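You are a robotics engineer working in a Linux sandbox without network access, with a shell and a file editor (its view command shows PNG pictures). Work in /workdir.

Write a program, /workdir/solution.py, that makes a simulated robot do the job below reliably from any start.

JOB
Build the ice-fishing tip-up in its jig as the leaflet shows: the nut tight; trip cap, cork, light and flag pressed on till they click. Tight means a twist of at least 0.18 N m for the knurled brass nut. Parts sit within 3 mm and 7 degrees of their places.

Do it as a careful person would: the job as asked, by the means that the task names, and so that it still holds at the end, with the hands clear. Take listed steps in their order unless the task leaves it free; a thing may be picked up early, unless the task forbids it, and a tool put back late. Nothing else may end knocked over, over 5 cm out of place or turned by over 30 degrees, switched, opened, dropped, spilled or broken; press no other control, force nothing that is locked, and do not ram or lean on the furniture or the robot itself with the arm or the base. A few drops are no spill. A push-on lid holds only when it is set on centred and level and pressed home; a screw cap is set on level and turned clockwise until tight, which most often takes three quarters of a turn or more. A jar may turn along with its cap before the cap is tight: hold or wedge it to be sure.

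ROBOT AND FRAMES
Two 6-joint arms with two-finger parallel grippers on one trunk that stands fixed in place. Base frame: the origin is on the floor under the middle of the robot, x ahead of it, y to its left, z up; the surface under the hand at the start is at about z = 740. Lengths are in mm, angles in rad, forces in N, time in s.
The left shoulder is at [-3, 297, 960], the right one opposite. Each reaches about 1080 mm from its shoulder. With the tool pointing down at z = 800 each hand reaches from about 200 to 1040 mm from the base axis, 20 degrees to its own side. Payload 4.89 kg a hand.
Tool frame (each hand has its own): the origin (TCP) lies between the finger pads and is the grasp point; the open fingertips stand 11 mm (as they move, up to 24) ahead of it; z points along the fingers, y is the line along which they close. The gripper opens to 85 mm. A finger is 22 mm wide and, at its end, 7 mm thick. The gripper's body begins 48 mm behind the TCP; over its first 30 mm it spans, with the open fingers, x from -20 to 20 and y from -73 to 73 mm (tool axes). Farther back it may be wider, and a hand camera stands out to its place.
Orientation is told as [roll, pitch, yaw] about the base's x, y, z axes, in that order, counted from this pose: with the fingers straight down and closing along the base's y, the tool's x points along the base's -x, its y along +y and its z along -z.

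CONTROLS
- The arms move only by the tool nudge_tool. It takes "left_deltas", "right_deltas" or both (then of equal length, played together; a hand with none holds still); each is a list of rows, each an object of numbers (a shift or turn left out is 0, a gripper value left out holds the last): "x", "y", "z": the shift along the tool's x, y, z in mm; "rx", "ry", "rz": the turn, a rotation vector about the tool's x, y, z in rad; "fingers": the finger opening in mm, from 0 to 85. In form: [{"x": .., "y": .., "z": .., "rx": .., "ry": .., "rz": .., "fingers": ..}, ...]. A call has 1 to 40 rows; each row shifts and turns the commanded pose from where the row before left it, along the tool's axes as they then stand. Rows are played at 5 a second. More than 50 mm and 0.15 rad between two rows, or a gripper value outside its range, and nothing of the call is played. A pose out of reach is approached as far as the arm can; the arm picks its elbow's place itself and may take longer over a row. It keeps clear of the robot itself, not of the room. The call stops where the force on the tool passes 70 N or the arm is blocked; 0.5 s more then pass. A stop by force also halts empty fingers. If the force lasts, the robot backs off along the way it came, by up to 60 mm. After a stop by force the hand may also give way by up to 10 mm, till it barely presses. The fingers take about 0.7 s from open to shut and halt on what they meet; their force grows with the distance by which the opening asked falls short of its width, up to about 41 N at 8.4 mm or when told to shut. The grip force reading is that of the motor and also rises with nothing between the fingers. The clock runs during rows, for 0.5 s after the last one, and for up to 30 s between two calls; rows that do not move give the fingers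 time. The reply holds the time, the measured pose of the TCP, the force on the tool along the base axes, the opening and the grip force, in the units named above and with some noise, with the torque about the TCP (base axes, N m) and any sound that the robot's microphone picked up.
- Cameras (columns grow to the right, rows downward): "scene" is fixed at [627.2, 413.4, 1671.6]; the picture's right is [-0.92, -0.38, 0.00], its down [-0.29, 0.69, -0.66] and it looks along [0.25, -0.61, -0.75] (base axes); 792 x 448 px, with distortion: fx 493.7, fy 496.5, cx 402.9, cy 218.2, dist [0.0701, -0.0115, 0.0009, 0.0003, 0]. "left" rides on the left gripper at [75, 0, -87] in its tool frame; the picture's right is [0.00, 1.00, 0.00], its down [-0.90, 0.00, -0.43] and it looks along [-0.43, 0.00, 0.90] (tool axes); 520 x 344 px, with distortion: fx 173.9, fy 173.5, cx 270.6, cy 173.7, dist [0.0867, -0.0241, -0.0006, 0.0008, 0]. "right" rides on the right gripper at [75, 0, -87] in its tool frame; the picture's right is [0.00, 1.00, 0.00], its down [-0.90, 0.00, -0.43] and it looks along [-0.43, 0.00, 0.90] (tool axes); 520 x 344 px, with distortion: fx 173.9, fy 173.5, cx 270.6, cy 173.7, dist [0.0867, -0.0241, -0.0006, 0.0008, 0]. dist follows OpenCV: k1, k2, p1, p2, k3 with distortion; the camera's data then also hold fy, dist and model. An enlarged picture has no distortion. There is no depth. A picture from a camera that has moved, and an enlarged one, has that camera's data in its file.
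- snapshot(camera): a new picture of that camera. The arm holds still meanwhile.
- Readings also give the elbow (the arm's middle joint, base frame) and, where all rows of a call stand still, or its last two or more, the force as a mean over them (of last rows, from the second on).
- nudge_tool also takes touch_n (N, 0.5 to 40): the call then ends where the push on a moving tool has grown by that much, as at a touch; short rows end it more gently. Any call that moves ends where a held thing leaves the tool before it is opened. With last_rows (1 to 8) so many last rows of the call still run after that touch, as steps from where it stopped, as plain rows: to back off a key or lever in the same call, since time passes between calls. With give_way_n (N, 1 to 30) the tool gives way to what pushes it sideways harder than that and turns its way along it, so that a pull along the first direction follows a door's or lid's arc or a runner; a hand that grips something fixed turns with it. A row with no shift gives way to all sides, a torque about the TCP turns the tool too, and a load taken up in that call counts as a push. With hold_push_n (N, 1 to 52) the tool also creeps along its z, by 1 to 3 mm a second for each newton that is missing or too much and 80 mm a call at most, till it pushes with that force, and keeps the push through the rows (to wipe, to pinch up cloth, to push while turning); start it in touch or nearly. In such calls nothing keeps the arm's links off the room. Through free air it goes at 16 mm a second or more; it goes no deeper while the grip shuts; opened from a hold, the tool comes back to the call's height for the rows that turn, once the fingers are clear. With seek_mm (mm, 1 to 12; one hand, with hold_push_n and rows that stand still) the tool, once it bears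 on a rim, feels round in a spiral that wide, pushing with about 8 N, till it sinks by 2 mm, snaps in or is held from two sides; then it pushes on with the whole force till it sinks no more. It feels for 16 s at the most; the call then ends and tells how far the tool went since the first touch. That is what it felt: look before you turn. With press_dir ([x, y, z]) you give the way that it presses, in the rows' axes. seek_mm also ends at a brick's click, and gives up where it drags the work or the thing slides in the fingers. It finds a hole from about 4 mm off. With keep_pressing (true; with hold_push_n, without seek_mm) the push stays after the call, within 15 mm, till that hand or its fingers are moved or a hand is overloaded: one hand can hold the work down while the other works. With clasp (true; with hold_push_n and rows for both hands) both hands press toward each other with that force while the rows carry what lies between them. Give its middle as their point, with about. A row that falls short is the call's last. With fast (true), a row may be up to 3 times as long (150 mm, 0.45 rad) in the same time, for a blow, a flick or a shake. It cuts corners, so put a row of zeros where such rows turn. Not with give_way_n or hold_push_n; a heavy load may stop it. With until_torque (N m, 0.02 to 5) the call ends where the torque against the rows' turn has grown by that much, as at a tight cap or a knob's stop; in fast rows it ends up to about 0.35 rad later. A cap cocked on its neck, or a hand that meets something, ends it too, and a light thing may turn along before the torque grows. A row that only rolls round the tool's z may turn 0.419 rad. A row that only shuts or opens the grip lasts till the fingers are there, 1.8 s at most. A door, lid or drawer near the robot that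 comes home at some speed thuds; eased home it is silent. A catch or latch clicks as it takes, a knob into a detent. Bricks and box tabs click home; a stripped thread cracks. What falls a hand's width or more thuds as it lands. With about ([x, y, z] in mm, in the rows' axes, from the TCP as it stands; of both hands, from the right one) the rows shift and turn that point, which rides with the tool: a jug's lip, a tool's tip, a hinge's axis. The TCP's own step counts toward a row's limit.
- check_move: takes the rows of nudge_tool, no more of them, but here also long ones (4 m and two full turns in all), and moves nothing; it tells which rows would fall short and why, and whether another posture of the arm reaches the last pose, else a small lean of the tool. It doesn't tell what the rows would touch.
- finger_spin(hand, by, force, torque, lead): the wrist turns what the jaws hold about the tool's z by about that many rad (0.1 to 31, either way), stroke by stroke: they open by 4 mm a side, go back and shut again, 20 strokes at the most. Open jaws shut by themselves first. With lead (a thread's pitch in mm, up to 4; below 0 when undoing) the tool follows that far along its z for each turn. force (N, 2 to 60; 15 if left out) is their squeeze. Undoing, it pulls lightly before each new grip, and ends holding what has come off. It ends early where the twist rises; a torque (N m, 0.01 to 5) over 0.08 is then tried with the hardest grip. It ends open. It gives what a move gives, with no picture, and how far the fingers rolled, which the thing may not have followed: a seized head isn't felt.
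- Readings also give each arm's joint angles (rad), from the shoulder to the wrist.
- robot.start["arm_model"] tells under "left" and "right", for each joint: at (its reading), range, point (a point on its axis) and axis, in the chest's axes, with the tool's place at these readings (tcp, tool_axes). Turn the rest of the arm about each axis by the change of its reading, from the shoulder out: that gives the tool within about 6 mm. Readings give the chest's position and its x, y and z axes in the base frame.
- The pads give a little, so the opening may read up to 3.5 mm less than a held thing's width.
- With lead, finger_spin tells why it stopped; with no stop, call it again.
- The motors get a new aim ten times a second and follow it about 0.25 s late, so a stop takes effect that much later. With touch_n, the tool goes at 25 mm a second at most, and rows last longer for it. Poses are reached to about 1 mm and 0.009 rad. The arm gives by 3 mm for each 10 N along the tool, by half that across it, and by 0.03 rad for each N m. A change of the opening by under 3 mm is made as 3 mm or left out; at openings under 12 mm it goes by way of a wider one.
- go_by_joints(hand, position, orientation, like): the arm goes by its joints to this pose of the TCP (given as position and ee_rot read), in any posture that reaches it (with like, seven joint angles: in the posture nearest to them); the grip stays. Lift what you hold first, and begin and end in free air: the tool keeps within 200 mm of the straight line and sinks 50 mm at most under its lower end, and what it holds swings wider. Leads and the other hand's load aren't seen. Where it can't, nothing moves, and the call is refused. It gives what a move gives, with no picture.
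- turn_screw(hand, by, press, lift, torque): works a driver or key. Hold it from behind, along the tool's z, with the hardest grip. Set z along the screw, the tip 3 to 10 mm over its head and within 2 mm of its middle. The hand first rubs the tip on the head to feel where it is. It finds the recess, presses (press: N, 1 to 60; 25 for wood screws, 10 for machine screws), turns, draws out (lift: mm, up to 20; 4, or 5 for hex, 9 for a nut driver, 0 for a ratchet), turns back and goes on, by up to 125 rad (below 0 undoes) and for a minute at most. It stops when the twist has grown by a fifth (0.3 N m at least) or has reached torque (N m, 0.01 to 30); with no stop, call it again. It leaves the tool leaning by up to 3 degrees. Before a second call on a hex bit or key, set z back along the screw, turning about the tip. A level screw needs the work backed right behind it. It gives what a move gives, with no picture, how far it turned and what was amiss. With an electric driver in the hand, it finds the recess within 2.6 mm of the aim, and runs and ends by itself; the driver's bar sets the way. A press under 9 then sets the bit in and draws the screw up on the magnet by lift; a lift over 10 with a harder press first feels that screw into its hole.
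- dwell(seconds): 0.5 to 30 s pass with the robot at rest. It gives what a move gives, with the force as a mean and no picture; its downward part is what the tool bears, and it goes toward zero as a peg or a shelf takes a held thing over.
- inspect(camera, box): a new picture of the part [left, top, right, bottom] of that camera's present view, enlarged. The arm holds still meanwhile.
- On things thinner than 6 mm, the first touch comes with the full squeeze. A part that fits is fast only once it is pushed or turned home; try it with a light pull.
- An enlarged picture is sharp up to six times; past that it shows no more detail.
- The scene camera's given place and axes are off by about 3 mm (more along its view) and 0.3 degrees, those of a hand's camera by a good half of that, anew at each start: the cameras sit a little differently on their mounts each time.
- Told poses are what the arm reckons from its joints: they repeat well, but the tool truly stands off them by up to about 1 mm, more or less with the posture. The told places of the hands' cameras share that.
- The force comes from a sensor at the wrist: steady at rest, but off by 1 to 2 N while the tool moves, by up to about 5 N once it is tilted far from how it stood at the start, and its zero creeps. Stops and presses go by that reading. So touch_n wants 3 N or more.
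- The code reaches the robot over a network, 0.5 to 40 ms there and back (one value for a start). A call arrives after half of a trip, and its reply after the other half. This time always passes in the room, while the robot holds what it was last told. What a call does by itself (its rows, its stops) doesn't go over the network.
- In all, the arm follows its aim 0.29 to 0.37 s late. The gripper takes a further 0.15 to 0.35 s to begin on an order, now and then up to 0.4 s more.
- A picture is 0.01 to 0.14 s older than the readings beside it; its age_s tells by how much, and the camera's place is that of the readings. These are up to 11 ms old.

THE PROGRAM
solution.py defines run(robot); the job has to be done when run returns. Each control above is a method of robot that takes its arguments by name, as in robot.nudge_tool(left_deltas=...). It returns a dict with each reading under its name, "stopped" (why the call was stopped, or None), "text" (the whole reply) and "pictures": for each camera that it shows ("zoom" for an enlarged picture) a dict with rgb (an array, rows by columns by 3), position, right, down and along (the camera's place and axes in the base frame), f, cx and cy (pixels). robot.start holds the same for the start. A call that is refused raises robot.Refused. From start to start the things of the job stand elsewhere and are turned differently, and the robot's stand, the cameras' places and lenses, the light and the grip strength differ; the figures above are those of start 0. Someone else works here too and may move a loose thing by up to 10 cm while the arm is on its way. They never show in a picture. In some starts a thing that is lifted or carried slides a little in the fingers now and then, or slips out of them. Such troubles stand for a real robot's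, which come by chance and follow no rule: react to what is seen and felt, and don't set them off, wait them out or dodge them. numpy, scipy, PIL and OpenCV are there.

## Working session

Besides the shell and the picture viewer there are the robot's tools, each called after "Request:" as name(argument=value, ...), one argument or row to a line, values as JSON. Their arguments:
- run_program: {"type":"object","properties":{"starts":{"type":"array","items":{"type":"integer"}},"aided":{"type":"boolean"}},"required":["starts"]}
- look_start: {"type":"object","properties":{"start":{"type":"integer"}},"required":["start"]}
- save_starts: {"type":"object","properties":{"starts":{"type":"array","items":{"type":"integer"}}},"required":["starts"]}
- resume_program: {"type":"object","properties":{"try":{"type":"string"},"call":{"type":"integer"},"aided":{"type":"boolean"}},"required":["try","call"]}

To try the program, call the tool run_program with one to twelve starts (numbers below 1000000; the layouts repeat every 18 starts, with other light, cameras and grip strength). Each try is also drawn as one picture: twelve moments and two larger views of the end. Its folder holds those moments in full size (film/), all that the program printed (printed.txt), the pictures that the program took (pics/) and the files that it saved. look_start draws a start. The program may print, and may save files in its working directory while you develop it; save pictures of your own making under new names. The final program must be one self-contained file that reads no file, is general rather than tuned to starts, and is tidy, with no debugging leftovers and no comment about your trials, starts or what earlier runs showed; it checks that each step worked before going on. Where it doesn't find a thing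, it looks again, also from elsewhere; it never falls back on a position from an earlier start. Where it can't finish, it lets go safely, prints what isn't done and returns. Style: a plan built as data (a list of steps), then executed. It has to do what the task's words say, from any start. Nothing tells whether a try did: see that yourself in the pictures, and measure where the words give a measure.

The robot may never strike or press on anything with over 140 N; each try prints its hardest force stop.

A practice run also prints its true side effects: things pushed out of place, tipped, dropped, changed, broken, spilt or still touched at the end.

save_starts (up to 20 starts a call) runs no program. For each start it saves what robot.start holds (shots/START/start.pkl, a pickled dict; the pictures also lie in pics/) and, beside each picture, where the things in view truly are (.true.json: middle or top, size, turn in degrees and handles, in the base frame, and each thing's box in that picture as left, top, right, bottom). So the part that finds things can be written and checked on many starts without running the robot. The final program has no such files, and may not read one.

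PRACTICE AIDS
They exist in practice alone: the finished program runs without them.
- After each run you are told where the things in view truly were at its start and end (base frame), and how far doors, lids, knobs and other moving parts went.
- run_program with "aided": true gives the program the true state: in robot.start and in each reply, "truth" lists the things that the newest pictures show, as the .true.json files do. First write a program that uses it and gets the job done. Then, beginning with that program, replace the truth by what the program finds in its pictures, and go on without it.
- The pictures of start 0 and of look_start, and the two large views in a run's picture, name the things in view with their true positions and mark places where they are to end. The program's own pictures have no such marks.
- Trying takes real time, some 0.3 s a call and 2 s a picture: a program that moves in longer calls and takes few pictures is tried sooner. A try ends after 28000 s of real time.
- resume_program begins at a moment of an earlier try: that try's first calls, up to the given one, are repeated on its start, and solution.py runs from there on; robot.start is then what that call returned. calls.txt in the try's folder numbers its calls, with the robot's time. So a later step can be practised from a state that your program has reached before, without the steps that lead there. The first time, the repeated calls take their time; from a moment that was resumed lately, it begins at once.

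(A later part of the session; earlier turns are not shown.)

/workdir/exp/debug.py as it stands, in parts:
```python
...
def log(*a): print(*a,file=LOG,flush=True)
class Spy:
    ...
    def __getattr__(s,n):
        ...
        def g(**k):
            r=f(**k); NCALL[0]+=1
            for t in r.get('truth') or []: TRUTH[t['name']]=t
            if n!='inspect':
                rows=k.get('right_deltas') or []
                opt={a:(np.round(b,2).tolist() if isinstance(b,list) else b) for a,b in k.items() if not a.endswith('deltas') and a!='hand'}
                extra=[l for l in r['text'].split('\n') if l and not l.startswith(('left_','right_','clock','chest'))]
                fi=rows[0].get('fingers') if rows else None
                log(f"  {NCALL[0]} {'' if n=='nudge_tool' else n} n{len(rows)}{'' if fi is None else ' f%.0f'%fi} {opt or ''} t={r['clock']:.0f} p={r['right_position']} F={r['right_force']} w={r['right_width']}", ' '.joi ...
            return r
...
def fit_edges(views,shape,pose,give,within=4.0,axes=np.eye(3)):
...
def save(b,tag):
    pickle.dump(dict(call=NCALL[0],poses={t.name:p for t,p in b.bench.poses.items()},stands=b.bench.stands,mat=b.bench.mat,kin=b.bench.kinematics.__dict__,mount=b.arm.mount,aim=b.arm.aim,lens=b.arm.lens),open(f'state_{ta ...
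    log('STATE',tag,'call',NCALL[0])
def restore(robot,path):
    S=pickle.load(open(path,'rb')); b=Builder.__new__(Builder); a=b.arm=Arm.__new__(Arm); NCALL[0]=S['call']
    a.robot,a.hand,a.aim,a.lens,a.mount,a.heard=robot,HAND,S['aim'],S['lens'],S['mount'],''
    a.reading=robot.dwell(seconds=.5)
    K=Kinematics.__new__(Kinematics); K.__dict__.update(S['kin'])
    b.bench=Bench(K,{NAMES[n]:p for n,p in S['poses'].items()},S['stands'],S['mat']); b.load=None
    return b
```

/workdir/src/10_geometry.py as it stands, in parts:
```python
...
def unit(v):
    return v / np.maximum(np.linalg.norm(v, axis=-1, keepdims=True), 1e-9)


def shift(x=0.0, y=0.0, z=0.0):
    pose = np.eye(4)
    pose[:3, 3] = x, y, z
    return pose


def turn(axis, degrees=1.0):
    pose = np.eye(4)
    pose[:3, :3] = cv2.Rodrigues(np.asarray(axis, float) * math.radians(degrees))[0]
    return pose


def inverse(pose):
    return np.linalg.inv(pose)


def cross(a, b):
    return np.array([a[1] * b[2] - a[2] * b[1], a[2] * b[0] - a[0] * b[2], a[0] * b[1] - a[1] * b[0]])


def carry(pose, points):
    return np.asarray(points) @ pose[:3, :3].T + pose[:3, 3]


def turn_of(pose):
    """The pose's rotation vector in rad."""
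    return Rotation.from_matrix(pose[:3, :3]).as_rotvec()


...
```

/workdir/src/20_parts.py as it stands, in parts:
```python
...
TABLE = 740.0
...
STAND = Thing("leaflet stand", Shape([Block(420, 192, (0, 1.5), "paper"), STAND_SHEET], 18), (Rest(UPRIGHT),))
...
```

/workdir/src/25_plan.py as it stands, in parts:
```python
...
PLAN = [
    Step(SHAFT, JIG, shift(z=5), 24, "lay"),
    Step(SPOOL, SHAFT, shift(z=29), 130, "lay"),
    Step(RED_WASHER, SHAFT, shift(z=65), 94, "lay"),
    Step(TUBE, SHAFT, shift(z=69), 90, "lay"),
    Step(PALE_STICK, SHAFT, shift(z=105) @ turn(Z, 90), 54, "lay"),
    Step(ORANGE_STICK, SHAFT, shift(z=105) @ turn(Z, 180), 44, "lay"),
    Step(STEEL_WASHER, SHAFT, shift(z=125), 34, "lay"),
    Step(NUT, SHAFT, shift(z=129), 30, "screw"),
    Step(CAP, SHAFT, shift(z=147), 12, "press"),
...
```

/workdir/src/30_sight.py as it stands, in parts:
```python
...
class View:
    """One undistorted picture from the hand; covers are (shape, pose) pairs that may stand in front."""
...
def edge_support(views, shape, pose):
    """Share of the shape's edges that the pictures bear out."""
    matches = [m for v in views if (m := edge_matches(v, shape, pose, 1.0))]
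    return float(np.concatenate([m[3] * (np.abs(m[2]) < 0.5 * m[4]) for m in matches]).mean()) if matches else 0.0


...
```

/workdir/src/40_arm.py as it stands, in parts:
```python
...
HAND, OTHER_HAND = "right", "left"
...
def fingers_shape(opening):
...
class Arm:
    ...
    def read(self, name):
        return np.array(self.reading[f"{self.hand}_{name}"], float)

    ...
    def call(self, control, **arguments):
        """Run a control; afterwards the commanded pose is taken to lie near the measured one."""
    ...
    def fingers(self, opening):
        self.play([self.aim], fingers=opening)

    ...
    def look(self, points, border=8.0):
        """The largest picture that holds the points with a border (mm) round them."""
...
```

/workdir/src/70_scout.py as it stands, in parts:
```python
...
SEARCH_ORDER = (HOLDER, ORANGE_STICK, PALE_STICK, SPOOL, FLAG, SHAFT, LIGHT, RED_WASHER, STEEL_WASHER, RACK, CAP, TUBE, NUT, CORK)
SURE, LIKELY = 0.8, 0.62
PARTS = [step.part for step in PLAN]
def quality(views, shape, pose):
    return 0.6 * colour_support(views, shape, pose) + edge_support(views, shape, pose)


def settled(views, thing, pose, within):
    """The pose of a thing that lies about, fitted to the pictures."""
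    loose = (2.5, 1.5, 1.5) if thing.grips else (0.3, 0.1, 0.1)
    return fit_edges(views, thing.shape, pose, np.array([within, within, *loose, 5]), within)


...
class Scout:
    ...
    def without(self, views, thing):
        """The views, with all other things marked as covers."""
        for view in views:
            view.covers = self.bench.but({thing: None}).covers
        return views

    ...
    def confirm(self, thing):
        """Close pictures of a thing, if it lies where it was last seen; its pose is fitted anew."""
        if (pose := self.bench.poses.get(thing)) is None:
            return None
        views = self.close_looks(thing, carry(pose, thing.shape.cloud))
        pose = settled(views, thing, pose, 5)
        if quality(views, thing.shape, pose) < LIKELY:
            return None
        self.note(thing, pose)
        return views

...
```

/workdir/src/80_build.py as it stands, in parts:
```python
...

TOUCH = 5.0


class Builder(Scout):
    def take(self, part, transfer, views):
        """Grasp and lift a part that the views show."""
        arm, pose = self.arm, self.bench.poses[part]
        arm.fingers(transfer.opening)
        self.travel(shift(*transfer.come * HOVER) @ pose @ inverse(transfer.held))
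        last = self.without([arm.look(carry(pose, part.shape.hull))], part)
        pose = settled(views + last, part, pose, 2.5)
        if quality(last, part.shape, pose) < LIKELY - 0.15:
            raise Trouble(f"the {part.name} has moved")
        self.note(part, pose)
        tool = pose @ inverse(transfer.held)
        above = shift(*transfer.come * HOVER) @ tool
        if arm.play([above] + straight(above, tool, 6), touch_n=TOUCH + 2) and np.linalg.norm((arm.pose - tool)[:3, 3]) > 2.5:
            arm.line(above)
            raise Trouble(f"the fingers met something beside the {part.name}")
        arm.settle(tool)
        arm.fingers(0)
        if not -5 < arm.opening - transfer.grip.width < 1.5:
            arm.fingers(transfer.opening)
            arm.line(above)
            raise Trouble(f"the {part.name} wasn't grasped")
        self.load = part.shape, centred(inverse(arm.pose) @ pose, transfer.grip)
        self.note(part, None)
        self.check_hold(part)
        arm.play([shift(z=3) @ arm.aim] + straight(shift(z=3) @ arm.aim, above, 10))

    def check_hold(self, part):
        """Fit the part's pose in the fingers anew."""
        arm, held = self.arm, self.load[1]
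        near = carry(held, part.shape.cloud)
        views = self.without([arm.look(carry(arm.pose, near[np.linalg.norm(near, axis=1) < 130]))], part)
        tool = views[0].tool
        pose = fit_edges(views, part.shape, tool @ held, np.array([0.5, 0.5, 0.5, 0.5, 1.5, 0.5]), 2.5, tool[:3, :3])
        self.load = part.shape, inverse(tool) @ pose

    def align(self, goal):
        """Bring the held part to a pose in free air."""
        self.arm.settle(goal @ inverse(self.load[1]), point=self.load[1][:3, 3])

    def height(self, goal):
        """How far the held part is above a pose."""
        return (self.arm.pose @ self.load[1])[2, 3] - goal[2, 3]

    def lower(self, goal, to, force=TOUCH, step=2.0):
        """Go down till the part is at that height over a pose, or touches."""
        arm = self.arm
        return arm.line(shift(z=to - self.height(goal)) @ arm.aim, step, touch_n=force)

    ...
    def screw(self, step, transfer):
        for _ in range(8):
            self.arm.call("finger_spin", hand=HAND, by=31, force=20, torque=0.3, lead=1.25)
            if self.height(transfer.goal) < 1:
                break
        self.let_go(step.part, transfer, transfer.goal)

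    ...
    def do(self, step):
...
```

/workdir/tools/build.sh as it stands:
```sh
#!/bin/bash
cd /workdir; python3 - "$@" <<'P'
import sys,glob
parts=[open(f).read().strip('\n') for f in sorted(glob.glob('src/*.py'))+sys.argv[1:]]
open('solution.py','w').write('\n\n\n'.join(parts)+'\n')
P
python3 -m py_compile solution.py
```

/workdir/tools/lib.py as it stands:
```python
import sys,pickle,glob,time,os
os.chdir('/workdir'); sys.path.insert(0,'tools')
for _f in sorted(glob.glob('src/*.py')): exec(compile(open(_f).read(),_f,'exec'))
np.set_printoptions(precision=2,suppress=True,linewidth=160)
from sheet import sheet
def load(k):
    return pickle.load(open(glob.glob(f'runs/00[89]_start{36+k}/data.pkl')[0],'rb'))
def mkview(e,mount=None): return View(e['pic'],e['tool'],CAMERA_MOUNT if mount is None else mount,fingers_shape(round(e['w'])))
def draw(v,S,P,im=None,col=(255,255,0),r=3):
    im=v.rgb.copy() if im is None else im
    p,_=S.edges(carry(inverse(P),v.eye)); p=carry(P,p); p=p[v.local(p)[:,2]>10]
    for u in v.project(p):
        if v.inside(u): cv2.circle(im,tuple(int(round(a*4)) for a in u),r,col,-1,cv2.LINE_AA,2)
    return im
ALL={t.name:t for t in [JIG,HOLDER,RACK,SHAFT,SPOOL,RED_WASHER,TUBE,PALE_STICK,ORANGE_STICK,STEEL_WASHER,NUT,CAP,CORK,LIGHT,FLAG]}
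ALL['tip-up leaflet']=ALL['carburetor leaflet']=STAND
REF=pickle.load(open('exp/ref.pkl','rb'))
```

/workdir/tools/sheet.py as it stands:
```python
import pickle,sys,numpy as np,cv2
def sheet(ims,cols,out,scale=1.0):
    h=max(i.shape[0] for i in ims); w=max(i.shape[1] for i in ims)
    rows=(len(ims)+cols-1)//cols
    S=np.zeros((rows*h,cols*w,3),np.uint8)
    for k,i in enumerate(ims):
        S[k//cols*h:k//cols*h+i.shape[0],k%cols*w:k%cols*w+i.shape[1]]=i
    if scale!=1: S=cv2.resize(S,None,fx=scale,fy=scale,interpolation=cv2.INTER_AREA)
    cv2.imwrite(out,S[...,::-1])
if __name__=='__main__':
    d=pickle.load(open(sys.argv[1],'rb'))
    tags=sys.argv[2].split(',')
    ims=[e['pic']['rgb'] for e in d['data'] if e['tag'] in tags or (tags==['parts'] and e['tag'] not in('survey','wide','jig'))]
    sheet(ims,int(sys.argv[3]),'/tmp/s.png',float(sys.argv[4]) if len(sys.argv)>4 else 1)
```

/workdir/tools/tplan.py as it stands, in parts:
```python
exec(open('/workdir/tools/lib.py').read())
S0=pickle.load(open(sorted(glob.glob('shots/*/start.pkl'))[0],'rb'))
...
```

View /workdir/runs/011_start0/film.png

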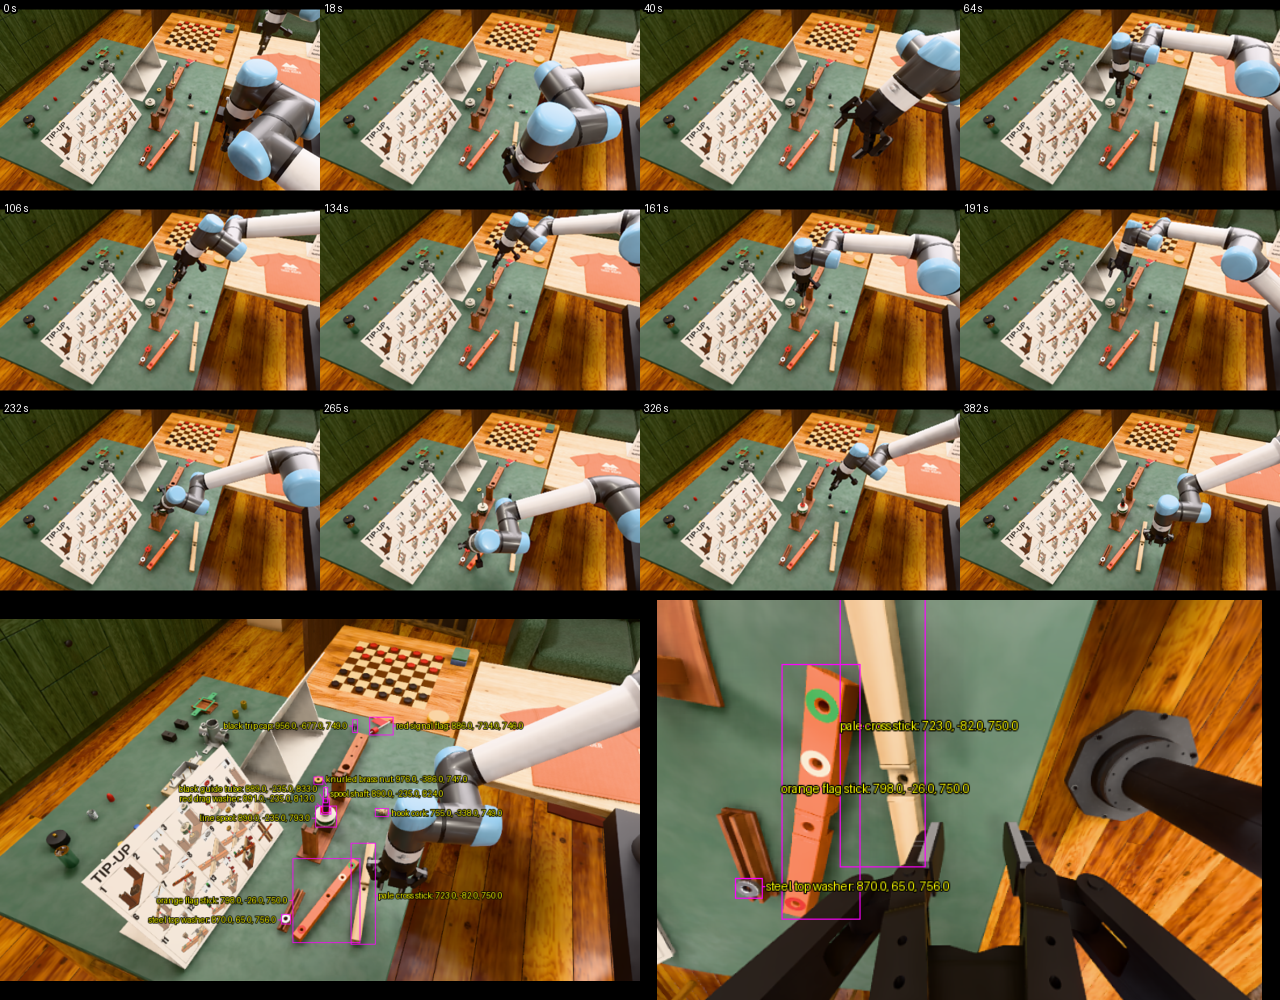

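```bash
cd /workdir; python - <<'E'
s=open('src/70_scout.py').read()
s=s.replace('''        if quality(views, thing.shape, pose) < LIKELY:
            return None''','''        if edge_support(views, thing.shape, pose) < BORNE_OUT:
            return None''')
s=s.replace("SURE, LIKELY = 0.8, 0.62","SURE, LIKELY, BORNE_OUT = 0.8, 0.62, 0.5")
s=s.replace('''    return fit_edges(views, thing.shape, pose, np.array([within, within, *loose, 5]), within)''',
'''    pose = fit_edges(views, thing.shape, pose, np.array([within, within, *loose, 5]), within)
    return shift(z=max(0, TABLE - 0.5 - carry(pose, thing.shape.hull)[:, 2].min())) @ pose''')
s=s.replace("loose = (2.5, 1.5, 1.5) if thing.grips","loose = (2.5, 0.5, 0.5) if thing.grips")
open('src/70_scout.py','w').write(s)
s=open('src/80_build.py').read()
s=s.replace("if quality(last, part.shape, pose) < LIKELY - 0.15:","if edge_support(last, part.shape, pose) < BORNE_OUT:")
open('src/80_build.py','w').write(s)
s=open('src/25_plan.py').read()
s=s.replace("z=29), 130","z=29.7), 129").replace("z=65), 94","z=66), 93").replace("z=69), 90","z=70), 89").replace("z=105) @ turn(Z, 90), 54","z=106) @ turn(Z, 90), 53").replace("z=105) @ turn(Z, 180), 44","z=106) @ turn(Z, 180), 43").replace("z=125), 34","z=126), 33").replace("z=129), 30","z=130), 29")
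open('src/25_plan.py','w').write(s)
s=open('exp/debug.py').read()
s=s.replace("('left_','right_','clock','chest')","('left_','right_','clock','chest','right joints','left joints')")
open('exp/debug.py','w').write(s)
E
cat > tools/res.sh <<'E'
#!/bin/bash
# res.sh TRY FIRST LAST : build a program that resumes from a saved state
cd /workdir; cat > /tmp/res.py <<P
def run(robot):
    robot=Spy(robot)
    b=restore(robot,'/workdir/runs/$1/state_$2.pkl')
    for i in range($2,$3+1):
        st=PLAN[i]
        if i>$2: save(b,i)
        for n in range(2):
            try: b.do(st); break
            except Trouble as e: print('trouble',st.part.name,e); log('trouble',e)
        else: break
    else: save(b,$3+1)
P
bash tools/build.sh exp/debug.py /tmp/res.py; grep "STATE $2 " runs/$1/log.txt
E
cat > tools/lg.sh <<'E'
#!/bin/bash
grep -vE "^  [0-9]+  n[0-9]+( f[1-9][0-9]*)?  t=[0-9]+ p=\[[^]]*\] F=\[[^]]*\] w=[0-9.]+ *$" /workdir/runs/$1/log.txt | sed -E "s/'touch_n'/T/; s/  +/ /g" | cut -c1-${2:-300}
E
bash tools/res.sh 011_start0 4 7
```

```text
STATE 4 call 171
```

Request:
resume_program(
  try="011_start0",
  call=171,
  aided=true,
)

```text
start 0: the program ran to its end; ended at 956 s after 156 calls; force stops 0; side effects: none; picture: runs/012_start0/film.png
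truly, at the start (base frame, mm): spool shaft middle [910.0, -460.0, 824.0], turned -90.0 degrees; line spool middle [983.0, -267.0, 758.0], turned -64.0 degrees; red drag washer middle [870.0, 10.0, 756.0], turned -90.0 degrees; black guide tube middle [778.0, -403.0, 758.0], turned -75.0 degrees; pale cross stick middle [664.0, -103.0, 750.0], turned 100.0 degrees; orange flag stick middle [798.0, -26.0, 750.0], turned 76.0 degrees; steel top washer middle [870.0, 65.0, 756.0], turned -90.0 degrees; knurled brass nut middle [976.0, -386.0, 747.0], turned -80.0 degrees; black trip cap middle [956.0, -677.0, 749.0], turned 109.0 degrees; red signal flag middle [886.0, -724.0, 746.0], turned -23.0 degrees; green strike light middle [672.0, -324.0, 749.0], turned -155.0 degrees; hook cork middle [755.0, -338.0, 749.0], turned 11.0 degrees
truly, at the end (base frame, mm): spool shaft middle [890.0, -235.0, 824.0], turned -88.0 degrees; line spool middle [889.0, -235.0, 793.0], turned -179.0 degrees; red drag washer middle [890.0, -236.0, 813.0], turned -148.0 degrees; black guide tube middle [890.0, -236.0, 833.0], turned -42.0 degrees; pale cross stick middle [890.0, -235.0, 861.0], turned -90.0 degrees; orange flag stick middle [890.0, -235.0, 861.0], turned -180.0 degrees; steel top washer middle [890.0, -235.0, 873.0], turned -164.0 degrees; knurled brass nut middle [890.0, -235.0, 889.0], turned 69.0 degrees; black trip cap middle [956.0, -677.0, 749.0], turned 109.0 degrees; red signal flag middle [886.0, -724.0, 746.0], turned -23.0 degrees; green strike light middle [672.0, -324.0, 749.0], turned -155.0 degrees; hook cork middle [755.0, -338.0, 749.0], turned 11.0 degrees; tip-up leaflet middle [1107.0, 27.0, 873.0], turned -95.0 degrees; carburetor leaflet middle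 [1131.0, -475.0, 873.0], turned 90.0 degrees
trouble pale cross stick the pale cross stick wasn't grasped
```

```bash
cd /workdir; bash tools/lg.sh 012_start0 420 | grep -v "^> \(verify\|insert\)"
```

```text
 172 dwell n0 {'seconds': 0.5} t=361 p=[876.1, -263.0, 961.0] F=[-1.0, 0.1, -0.2] w=84.7 
> locate pale cross stick [144s]
FIT 1 confirm pale cross stick moved [ 0.15 -0.78 -2.53] [ 0.36 -0.88 0.03] col 0.71 edge 0.92 at [ 663.7 -102.98 738.5 ] truth-err [-0.48 0.01 -1.7 ]
> take pale cross stick cost 0.8 w22 z [ 0.02 0. -1. ] -> [-0. 0. -1.] x [ 0. -1. -0.] slide 0.0 goal [ 889.44 -234.23 850.93] [148s]
FIT 2 take pale cross stick moved [-0.04 -0.1 -1.18] [ 0.1 -0.49 0.01] col 0.68 edge 0.93 at [ 663.74 -103.06 738.7 ] truth-err [-0.52 -0.1 -1.5 ]
 180 n11 {T: 7.0} t=377 p=[667.5, -129.7, 765.7] F=[-0.3, 0.0, 0.3] w=37.7 
 183 n1 f0 t=380 p=[667.6, -129.8, 765.8] F=[-0.4, 0.2, 0.2] w=0.0 
trouble the pale cross stick wasn't grasped
> locate pale cross stick [154s]
FIT 3 confirm pale cross stick moved [0.24 0.33 0.04] [ 0.01 0. -1.28] col -0.89 edge 0.00 at [ 663.98 -102.74 740. ] truth-err [-59.28 -20.77 -0.2 ]
spot pale cross stick True q 1.31 at [722.36 -81.36 739.92] [-0.63 0.61 -0.28] [164s]
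FIT 4 confirm pale cross stick moved [-0.07 -0.3 -0.99] [ 0.05 -1.03 0.03] col 0.78 edge 0.92 at [722.46 -81.65 738.92] truth-err [-0.71 0.31 -1.28]
> take pale cross stick cost 0.8 w22 z [ 0.02 0. -1. ] -> [-0. 0. -1.] x [-0. 1. 0.] slide 0.0 goal [ 889.44 -234.23 850.93] [168s]
FIT 5 take pale cross stick moved [ 0.02 -0.15 -0.77] [ 0.12 -0.44 0.02] col 0.79 edge 0.90 at [722.56 -81.79 739.04] truth-err [-0.69 0.16 -1.16]
 204 n11 {T: 7.0} t=413 p=[716.3, -55.4, 765.6] F=[0.0, 0.4, 0.8] w=38.4 
 206 n1 f0 t=415 p=[717.4, -55.1, 766.2] F=[-0.6, 0.1, 1.3] w=22.1 
FIT 6 check_hold pale cross stick moved [0.53 0.1 0.14] [-0.03 0.03 -0.17] col 0.55 edge 0.87 at [722.87 -82.26 739.82] truth-err [-0.39 -0.32 -0.38]
FIT 7 check_hold pale cross stick moved [-0.12 -0.36 -0.04] [-0.11 0.22 -0.12] col 0.34 edge 0.67 at [ 888.6 -233.98 916.16] truth-err [-0.39 0.99 2.96]
 213 n13 {T: 5.0} t=430 p=[890.4, -261.6, 922.1] F=[-0.9, -0.2, 0.1] w=22.1 
 lower (45,) from [ 0.48 0.12 57.01] lean [ 0.08 -0.16 0.18] height 44.8
 214 n16 {T: 8.0} t=434 p=[890.3, -262.0, 879.0] F=[-2.0, -1.0, 6.1] w=22.1 
 lower (-2, 8.0, 3) from [ 0.68 0.22 44.81] lean [ 0.08 -0.16 0.18] height 2.0
 216 n5 {T: 10.0} t=439 p=[890.1, -261.8, 935.9] F=[-0.5, -0.1, -0.3] w=31.9 
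FIT 8 verify pale cross stick moved [ 1.14 -0.54 -1.22] [ 0.17 -1.08 0.18] col 0.52 edge 0.85 at [ 890.77 -234.74 849.72] truth-err [-0.39 0.23 -1.48]
FIT 9 verify spool shaft moved [-0.01 0.02 0. ] [ 0.03 -0.02 -0. ] col 0.27 edge 0.73 at [ 889.2 -234.11 744.94] truth-err [-0.72 0.8 0.19]
STATE 5 call 221
> locate orange flag stick [190s]
FIT 10 confirm orange flag stick moved [-0.62 -0.52 -0.37] [ 0.05 0.02 -0.02] col 0.44 edge 0.82 at [796.89 -25.64 739.91] truth-err [-1.32 0.43 -0.24]
> take orange flag stick cost 0.8 w22 z [ 0.02 -0.01 -1. ] -> [-0. 0. -1.] x [-1. -0. 0.] slide 0.0 goal [ 889.42 -234.23 850.94] [194s]
FIT 11 take orange flag stick moved [ 0.48 -0.04 -0.8 ] [-0.27 0.13 -0.13] col 0.37 edge 0.78 at [797.35 -25.73 739.21] truth-err [-0.84 0.39 -0.94]
 229 n11 {T: 7.0} t=459 p=[803.9, 0.1, 765.3] F=[-0.1, -0.8, 1.4] w=38.4 
 232 n1 f0 t=462 p=[803.4, 1.1, 766.5] F=[-0.4, -0.6, 1.4] w=22.1 
FIT 12 check_hold orange flag stick moved [0.59 0.22 0.22] [ 0.03 0.56 -0.16] col 0.05 edge 0.96 at [797.68 -25.05 740.36] truth-err [-0.56 0.96 0.21]
FIT 13 check_hold orange flag stick moved [-0.19 -0.05 0.32] [-0.01 0.98 0.06] col -0.14 edge 0.71 at [ 889.73 -235. 905.38] truth-err [-1.07 0.99 3.22]
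 239 n12 {T: 5.0} t=475 p=[862.1, -234.3, 912.0] F=[-0.3, -0.5, 0.1] w=22.1 
 lower (35,) from [ 0.24 0.37 46.89] lean [-0.09 -0.13 0.17] height 35.2
 240 n13 {T: 8.0} t=478 p=[862.1, -234.2, 879.5] F=[0.1, -1.0, 1.2] w=22.1 stopped in row 13 (right hand): the force on the tool changed by as much as was asked; the commanded pose now lies on the row's line, as far along as the tool got
 lower (-2, 8.0, 3) from [ 0.04 0.17 35.19] lean [-0.09 -0.13 0.17] height 2.9
 242 n5 {T: 10.0} t=482 p=[862.2, -234.0, 939.5] F=[0.0, -0.6, 0.1] w=31.9 
FIT 14 verify orange flag stick moved [ 0.64 0.41 -0.08] [ 0.54 -0.12 0.11] col 0.15 edge 0.82 at [ 890.08 -233.73 850.86] truth-err [-0.92 1.17 -0.29]
FIT 15 verify spool shaft moved [0.09 0.08 0. ] [-0.1 0.1 -0. ] col 0.33 edge 0.72 at [ 889.15 -234.17 744.94] truth-err [-0.63 0.89 0.19]
STATE 6 call 247
> locate steel top washer [216s]
FIT 16 confirm steel top washer moved [ 0.19 -0.64 -1.24] [ 0.03 -0.07 0.01] col 0.53 edge 0.96 at [869.42 65.72 752.74] truth-err [-0.65 0.72 -1.36]
> take steel top washer cost 3.4 w22 z [ 0. 0.38 -0.92] -> [ 0.36 0.1 -0.93] x [-0.89 -0.24 -0.38] slide 12.0 goal [ 889.63 -234.08 870.94] [224s]
FIT 17 take steel top washer moved [ 0.1 -0.04 -0.24] [ 0.05 -0.08 0.01] col 0.48 edge 0.98 at [869.52 65.68 752.5 ] truth-err [-0.55 0.68 -1.6 ]
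 255 n11 {T: 7.0} t=508 p=[869.8, 60.5, 772.9] F=[-0.5, 0.1, 0.5] w=38.4 
 258 n1 f0 t=512 p=[869.6, 61.1, 773.2] F=[-0.3, -0.5, 0.0] w=22.1 
FIT 18 check_hold steel top washer moved [-0.1 -0.03 -0.1 ] [ 0.01 -0.51 -0. ] col -0.36 edge 0.90 at [869.78 65.76 752.63] truth-err [-0.3 0.74 -1.47]
FIT 19 check_hold steel top washer moved [-0.25 0.13 -0.13] [-0.01 0.5 0. ] col -0.32 edge 0.82 at [ 889.51 -234.1 916.37] truth-err [ 0.52 0.96 -1.73]
 265 n13 {T: 5.0} t=522 p=[885.3, -235.5, 915.8] F=[-0.5, -0.2, 0.4] w=22.1 
 lower (25,) from [ 0.04 0.13 37.07] lean [0.07 0.07 0.07] height 24.5
 266 n5 {T: 8.0} t=524 p=[885.3, -235.3, 903.6] F=[-0.7, -0.1, 1.4] w=22.1 
 lower (12.0, 8.0, 3) from [ 0.14 -0.07 24.47] lean [0.07 0.07 0.07] height 12.3
 268 n5 {T: 10.0} t=529 p=[885.0, -235.3, 962.8] F=[0.1, -0.6, 0.3] w=32.4 
FIT 20 verify steel top washer moved [-0.52 -0.36 -1.5 ] [ 0.05 -0.23 -0. ] col 0.34 edge 0.94 at [ 889.11 -234.44 869.43] truth-err [-0.9 0.62 -1.67]
FIT 21 verify spool shaft moved [ 0.02 -0.11 -0. ] [ 0.14 0.03 -0. ] col 0.10 edge 0.55 at [ 889.14 -234.08 744.94] truth-err [-0.6 0.78 0.19]
STATE 7 call 273
> locate knurled brass nut [245s]
FIT 22 confirm knurled brass nut moved [ 0.42 0.1 -1.83] [ 0.11 -0.06 -0.09] col -0.56 edge 0.96 at [ 975.1 -384.9 738.67] truth-err [-0.91 1.1 -1.48]
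> take knurled brass nut cost 0.7 w28 z [ 0.13 0.04 -0.99] -> [ 0.13 -0.04 -0.99] x [-0.96 0.26 -0.14] slide 0.0 goal [ 797.24 -415.48 740. ] [251s]
FIT 23 take knurled brass nut moved [-0.04 -0.06 -0.93] [ 0.1 -0.1 -0.09] col -0.61 edge 0.95 at [ 975.07 -384.95 738.65] truth-err [-0.96 1.04 -1.5 ]
 282 n11 {T: 7.0} t=564 p=[973.9, -385.0, 766.7] F=[-0.2, -0.2, 0.9] w=44.4 
 288 n1 f0 t=570 p=[973.9, -385.6, 765.4] F=[-0.4, -0.3, 0.8] w=27.6 
FIT 24 check_hold knurled brass nut moved [-0.01 0.19 0.07] [-0.02 0.16 0. ] col -0.58 edge 0.89 at [ 975.05 -384.92 739.5 ] truth-err [ 0.05 1.05 -0.65]
> set_down [262s]
 292 n4 {T: 5.0} t=578 p=[795.9, -414.8, 774.2] F=[-0.7, 0.1, 0.3] w=27.6 
 lower (8,) from [ 0.15 0.09 31.61] lean [-0.14 -0.15 -0.03] height 8.3
 293 n12 {T: 3.5} t=582 p=[795.9, -415.2, 765.4] F=[0.3, -0.2, 1.6] w=27.6 stopped in row 12 (right hand): the force on the tool changed by as much as was asked; the commanded pose now lies on the row's line, as far along as the tool got
 lower (-3, 3.5, 1.0) from [0.25 0.39 8.31] lean [-0.14 -0.15 -0.03] height -0.5
 295 n5 {T: 10.0} t=586 p=[795.7, -415.1, 825.3] F=[-0.8, 0.2, -0.1] w=38.4 
> locate knurled brass nut [270s]
FIT 25 confirm knurled brass nut moved [-0.01 0.05 -1.74] [0.05 0.02 0. ] col 0.04 edge 0.92 at [ 797.23 -415.43 738.26] truth-err [-0.84 0.61 -1.89]
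> take knurled brass nut cost 1.0 w28 z [ 0. 0. -1.] -> [-0. 0. -1.] x [-0.97 -0.26 0. ] slide 0.0 goal [ 889.69 -234.32 874.93] [274s]
FIT 26 take knurled brass nut moved [ 0.15 -0.01 -0.77] [ 0.03 -0.01 -0. ] col 0.04 edge 0.89 at [ 797.37 -415.44 738.74] truth-err [-0.69 0.59 -1.41]
 304 n11 {T: 7.0} t=602 p=[798.1, -415.3, 765.0] F=[-0.3, 0.1, 0.4] w=44.4 
 306 n1 f0 t=605 p=[797.0, -415.4, 764.9] F=[-0.4, -0.1, 0.9] w=27.6 
FIT 27 check_hold knurled brass nut moved [-0.07 0.16 0.03] [-0.02 0.29 -0. ] col -0.25 edge 0.88 at [ 797.46 -415.2 739.48] truth-err [-0.58 0.79 -0.67]
FIT 28 check_hold knurled brass nut moved [-0.13 0.03 0.05] [-0.02 0.67 0. ] col -0.50 edge 0.92 at [ 890.43 -233.74 916.53] truth-err [-0.54 0.27 -0.62]
 312 n12 {T: 5.0} t=615 p=[889.8, -234.4, 921.6] F=[-0.1, 0.7, 0.4] w=27.6 
 lower (21,) from [-0.17 0.14 32.5 ] lean [-0.06 0.19 -0.03] height 21.2
 313 finger_spin n0 {'by': 31, 'force': 20, 'torque': 0.3, 'lead': 1.25} t=653 p=[889.6, -234.7, 920.0] F=[-0.4, -0.3, 0.0] w=7.7 fingers rolled: 4.259 strokes: 3 stopped: the grip shut on nothing
 314 finger_spin n0 {'by': 31, 'force': 20, 'torque': 0.3, 'lead': 1.25} t=729 p=[888.2, -234.4, 919.9] F=[-0.5, -0.2, 0.8] w=13.7 fingers rolled: 8.151 strokes: 10 stopped: it turns too hard, or the strokes slip, at about 0.13 N m
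 315 finger_spin n0 {'by': 31, 'force': 20, 'torque': 0.3, 'lead': 1.25} t=780 p=[888.3, -234.3, 919.8] F=[-0.2, 0.1, -0.3] w=13.7 fingers rolled: 6.161 strokes: 7 stopped: it turns too hard, or the strokes slip, at about 0.13 N m
 316 finger_spin n0 {'by': 31, 'force': 20, 'torque': 0.3, 'lead': 1.25} t=807 p=[888.3, -234.1, 920.0] F=[-0.6, -0.6, -0.1] w=13.7 fingers rolled: 2.304 strokes: 4 stopped: it turns too hard, or the strokes slip, at about 0.13 N m
 317 finger_spin n0 {'by': 31, 'force': 20, 'torque': 0.3, 'lead': 1.25} t=834 p=[888.2, -234.4, 919.9] F=[-0.2, -0.1, 0.6] w=13.7 fingers rolled: 2.217 strokes: 4 stopped: it turns too hard, or the strokes slip, at about 0.13 N m
 318 finger_spin n0 {'by': 31, 'force': 20, 'torque': 0.3, 'lead': 1.25} t=862 p=[888.0, -234.8, 919.9] F=[0.4, 0.1, 0.1] w=13.7 fingers rolled: 2.845 strokes: 4 stopped: it turns too hard, or the strokes slip, at about 0.13 N m
 319 finger_spin n0 {'by': 31, 'force': 20, 'torque': 0.3, 'lead': 1.25} t=890 p=[888.3, -234.4, 920.3] F=[-0.1, 0.2, 0.0] w=13.7 fingers rolled: 2.217 strokes: 4 stopped: it turns too hard, or the strokes slip, at about 0.12 N m
 320 finger_spin n0 {'by': 31, 'force': 20, 'torque': 0.3, 'lead': 1.25} t=939 p=[888.4, -234.7, 920.1] F=[0.1, 0.6, 0.5] w=13.7 fingers rolled: 5.882 strokes: 7 stopped: it turns too hard, or the strokes slip, at about 0.13 N m
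 322 n5 {T: 10.0} t=943 p=[888.8, -234.4, 980.5] F=[1.2, 0.0, -0.3] w=38.4 
FIT 29 verify knurled brass nut moved [-0.55 0.05 7.07] [-0.07 -0.09 0. ] col -0.39 edge 0.83 at [ 889.15 -234.28 882. ] truth-err [-0.91 0.72 -0.15]
FIT 30 verify spool shaft moved [-0.09 0.12 0. ] [-0.16 -0.12 0. ] col 0.09 edge 0.86 at [ 889.22 -234.18 744.94] truth-err [-0.69 0.89 0.19]
STATE 8 call 327
```

```bash
cd /workdir/runs/012_start0; python -c "
import cv2,numpy as np
a=[cv2.imread(f'fit{n:03d}.jpg') for n in (6,7,12,13)]
cv2.imwrite('/tmp/v.jpg',np.vstack([np.hstack(a[:2]),np.hstack(a[2:])]))"
```

```text
(no output)
```

View /tmp/v.jpg

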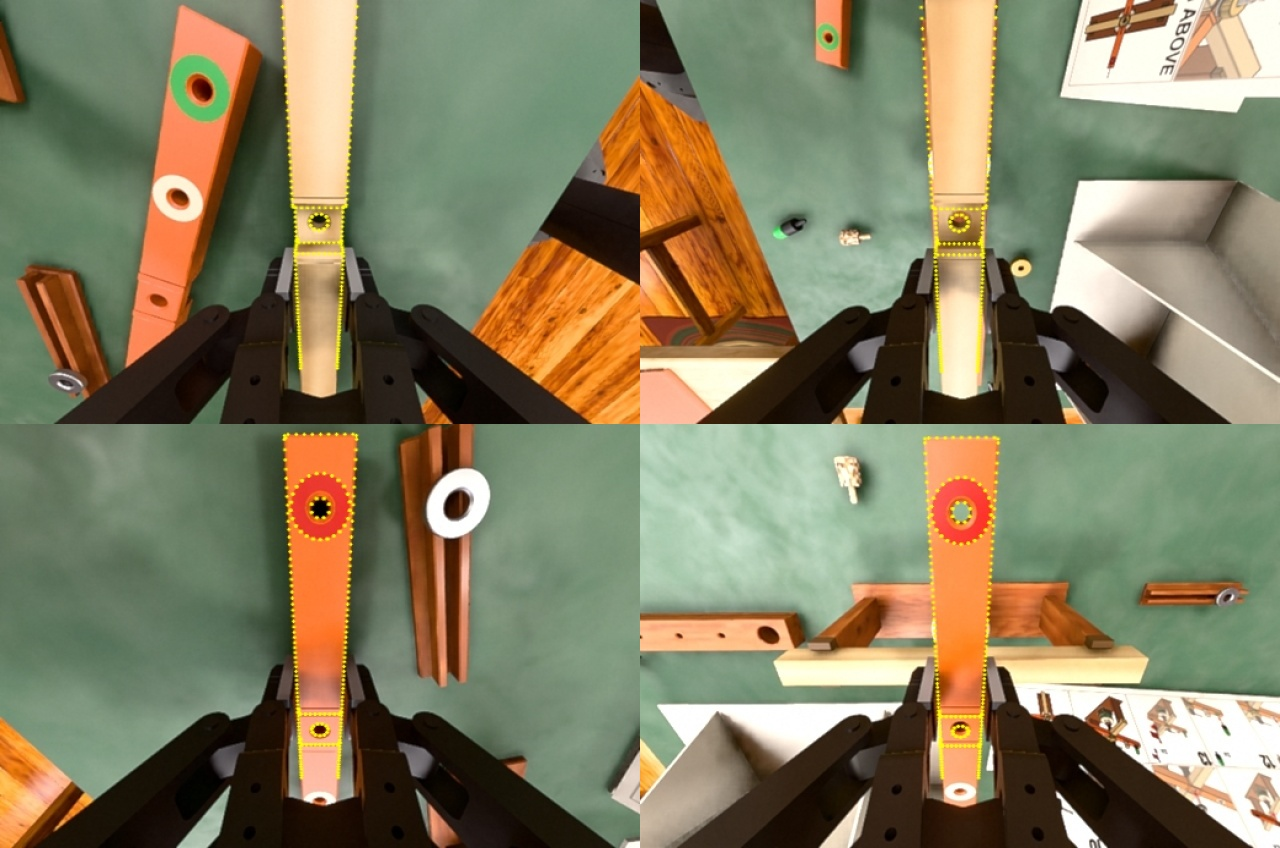

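```bash
cd /workdir; cat >> tools/lib.py <<'E'
def loadfit(run,n):
    F=pickle.load(open(f'runs/{run}/fit{n:03d}.pkl','rb')); vs=[]
    for e in F['views']:
        v=View(dict(rgb=cv2.imdecode(e['jpg'],1),f=e['f'],cx=e['c'][0]+.5,cy=e['c'][1]+.5),e['tool'],inverse(e['tool'])@e['camera'],fingers_shape(e['w']))
        v.covers=[((STAND if n=='stand' else ALL[n]).shape,p) for n,p in e['covers']]; vs.append(v)
    F['views']=vs; F['thing']=ALL[F['name']]; return F
E
cat > /tmp/d.py <<'E'
exec(open('/workdir/tools/lib.py').read())
for run,ns in (('011_start0',(3,4,8,9,14,15,20,21)),('012_start0',(6,7,12,13,18,19,27,28))):
    for n in ns:
        F=loadfit(run,n); S=F['thing'].shape; T=F['views'][0].tool
        ax=np.column_stack([unit(cross(T[:3,1],Z)),T[:3,1],unit(cross(unit(cross(T[:3,1],Z)),T[:3,1]))])
        out=[]
        for g,w in (([.5,.5,3,.5,3,.5],4),([3,.5,3,.5,3,.5],4)):
            P=fit_edges(F['views'],S,F['pose'],np.array(g),w,ax)
            out.append('%s %s e%.2f'%((carry(P,S.middle)-carry(F['pose'],S.middle))@ax,np.degrees(turn_of(P@inverse(F['pose'])))@ax,edge_support(F['views'],S,P)))
        print(n,F['name'][-8:],' | '.join(out), 'f',round(F['views'][0].focal))
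E
python /tmp/d.py
```

```text
3 ol shaft [ 0.02  0.37 -0.23] [ 0.14 -0.06  0.  ] e0.85 | [ 1.44  0.38 -2.75] [ 0.27  0.82 -0.  ] e0.90 f 558
4 ol shaft [ 0.19  0.05 -0.67] [ 0.18  0.45 -0.  ] e0.83 | [ 1.38  0.07 -2.53] [ 0.17  0.96 -0.  ] e0.84 f 561
8 ne spool [-0.5   0.24  1.75] [-0.03 -0.76  0.  ] e0.93 | [-0.54  0.24  1.82] [-0.03 -0.68 -0.  ] e0.92 f 530
9 ne spool [0.01 0.08 1.52] [-0.06 -0.83 -0.  ] e0.82 | [0.01 0.08 1.52] [-0.06 -0.82 -0.  ] e0.82 f 530
14 g washer [0.03 0.18 0.66] [ 0.05  0.85 -0.  ] e0.85 | [1.04 0.22 0.08] [0.03 0.59 0.  ] e0.87 f 968
15 g washer [ 0.03 -0.    0.18] [ 0.03  0.38 -0.  ] e0.91 | [ 1.19  0.07 -0.45] [ 0.03 -0.07 -0.  ] e0.93 f 958
20 ide tube [0.02 0.02 0.74] [ 0.14  0.45 -0.  ] e0.79 | [0.2  0.06 0.66] [0.03 0.96 0.  ] e0.71 f 797
21 ide tube [ 0.01 -0.01  0.32] [ 0.09  0.74 -0.  ] e0.77 | [ 0.06 -0.01  0.28] [ 0.09  0.8  -0.  ] e0.76 f 797
6 ss stick [-0.37  0.1  -0.67] [0.01 0.06 0.16] e0.87 | [-1.15  0.07  0.36] [ 0.03 -0.18  0.15] e0.89 f 195
7 ss stick [-0.14 -0.01 -3.69] [ 0.03 -1.89 -0.11] e0.84 | [-0.39 -0.   -3.33] [ 0.03 -1.88 -0.11] e0.81 f 196
12 ag stick [-0.59  0.22 -0.37] [-0.04  0.67  0.16] e0.95 | [-0.65  0.22 -0.37] [-0.03  0.58  0.15] e0.96 f 196
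13 ag stick [ 0.13 -0.   -1.98] [-0.01  2.32 -0.05] e0.77 | [ 0.16  0.   -2.02] [-0.01  2.35 -0.05] e0.77 f 195
18 p washer [ 0.01 -0.07  0.62] [-0.    0.55  0.  ] e0.77 | [0.46 0.   0.34] [-0.    0.48 -0.  ] e0.77 f 962
19 p washer [0.03 0.12 0.38] [-0.    1.01  0.  ] e0.82 | [ 0.74  0.15 -0.12] [ 0.01  0.57 -0.  ] e0.80 f 968
27 rass nut [ 0.08  0.16 -0.12] [ 0.01 -0.19  0.  ] e0.87 | [ 0.52  0.14 -0.64] [ 0.   -0.49  0.  ] e0.85 f 968
28 rass nut [ 0.14  0.04 -0.09] [0.   1.12 0.  ] e0.92 | [ 0.57 -0.   -0.63] [-0.    0.66  0.  ] e0.91 f 968
```

```bash
cd /workdir; python - <<'E'
s=open('src/80_build.py').read()
a=s.index("    def check_hold"); b=s.index("    def align")
s=s[:a]+'''    def hand_view(self, part):
        near = carry(self.load[1], part.shape.cloud)
        return self.without([self.arm.look(carry(self.arm.pose, near[np.linalg.norm(near, axis=1) < 130]))], part)

    def learn_hold(self, part):
        """Refine the part's pose in the fingers, and note how a free fit reads that pose."""
        views = self.hand_view(part)
        tool = views[0].tool
        pose = fit_edges(views, part.shape, tool @ self.load[1], np.array([0.4, 0.5, 0.4, 0.4, 0.7, 0.5]), 2.5, tool[:3, :3])
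        self.load = part.shape, inverse(tool) @ pose
        self.misread = inverse(pose) @ fit_edges(views, part.shape, pose, SLIPPING, 4, tool[:3, :3])

    def check_hold(self, part):
        """Follow the part if it has slid in the fingers."""
        views = self.hand_view(part)
        tool = views[0].tool
        pose = fit_edges(views, part.shape, tool @ self.load[1] @ self.misread, SLIPPING, 4, tool[:3, :3])
        self.load = part.shape, inverse(tool) @ pose @ inverse(self.misread)

'''+s[b:]
s=s.replace("        self.check_hold(part)\n        arm.play","        self.learn_hold(part)\n        arm.play")
s=s.replace("TOUCH = 5.0","TOUCH = 5.0\nSLIPPING = np.array([3, 0.3, 3, 0.3, 3, 0.3])")
s=s.replace('''        for _ in range(8):
            self.arm.call("finger_spin", hand=HAND, by=31, force=20, torque=0.3, lead=1.25)
            if self.height(transfer.goal) < 1:
                break
''','''        self.lower(transfer.goal, 0, 4, 1.0)
        for _ in range(3):
            self.arm.call("finger_spin", hand=HAND, by=20, force=20, torque=0.3, lead=1.25)
            self.check_hold(step.part)
            if "too hard" in self.arm.reading["text"] or "nothing" in self.arm.reading["text"] or "twist" in self.arm.reading["text"]:
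                break
''')
open('src/80_build.py','w').write(s)
E
bash tools/res.sh 012_start0 7 11
```

```text
STATE 7 call 273
```

Request:
resume_program(
  try="012_start0",
  call=273,
  aided=true,
)

```text
start 0: the program ran to its end; ended at 958 s after 141 calls; force stops 0; side effects: none; picture: runs/013_start0/film.png
truly, at the start (base frame, mm): spool shaft middle [910.0, -460.0, 824.0], turned -90.0 degrees; line spool middle [983.0, -267.0, 758.0], turned -64.0 degrees; red drag washer middle [870.0, 10.0, 756.0], turned -90.0 degrees; black guide tube middle [778.0, -403.0, 758.0], turned -75.0 degrees; pale cross stick middle [664.0, -103.0, 750.0], turned 100.0 degrees; orange flag stick middle [798.0, -26.0, 750.0], turned 76.0 degrees; steel top washer middle [870.0, 65.0, 756.0], turned -90.0 degrees; knurled brass nut middle [976.0, -386.0, 747.0], turned -80.0 degrees; black trip cap middle [956.0, -677.0, 749.0], turned 109.0 degrees; red signal flag middle [886.0, -724.0, 746.0], turned -23.0 degrees; green strike light middle [672.0, -324.0, 749.0], turned -155.0 degrees; hook cork middle [755.0, -338.0, 749.0], turned 11.0 degrees
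truly, at the end (base frame, mm): spool shaft middle [890.0, -235.0, 824.0], turned -91.0 degrees; line spool middle [890.0, -235.0, 793.0], turned 175.0 degrees; red drag washer middle [890.0, -235.0, 813.0], turned -154.0 degrees; black guide tube middle [890.0, -235.0, 833.0], turned -46.0 degrees; pale cross stick middle [890.0, -235.0, 861.0], turned -90.0 degrees; orange flag stick middle [802.0, -26.0, 750.0], turned 73.0 degrees; steel top washer middle [890.0, -235.0, 863.0], turned -170.0 degrees; knurled brass nut middle [890.0, -235.0, 882.0], turned -83.0 degrees; black trip cap middle [890.0, -235.0, 904.0], turned -179.0 degrees; red signal flag middle [886.0, -724.0, 746.0], turned -23.0 degrees; green strike light middle [692.0, -311.0, 749.0], turned -174.0 degrees; hook cork middle [957.0, -181.0, 749.0], turned 130.0 degrees
trouble green strike light there is no free way for the arm
trouble green strike light there is no free way for the arm
```

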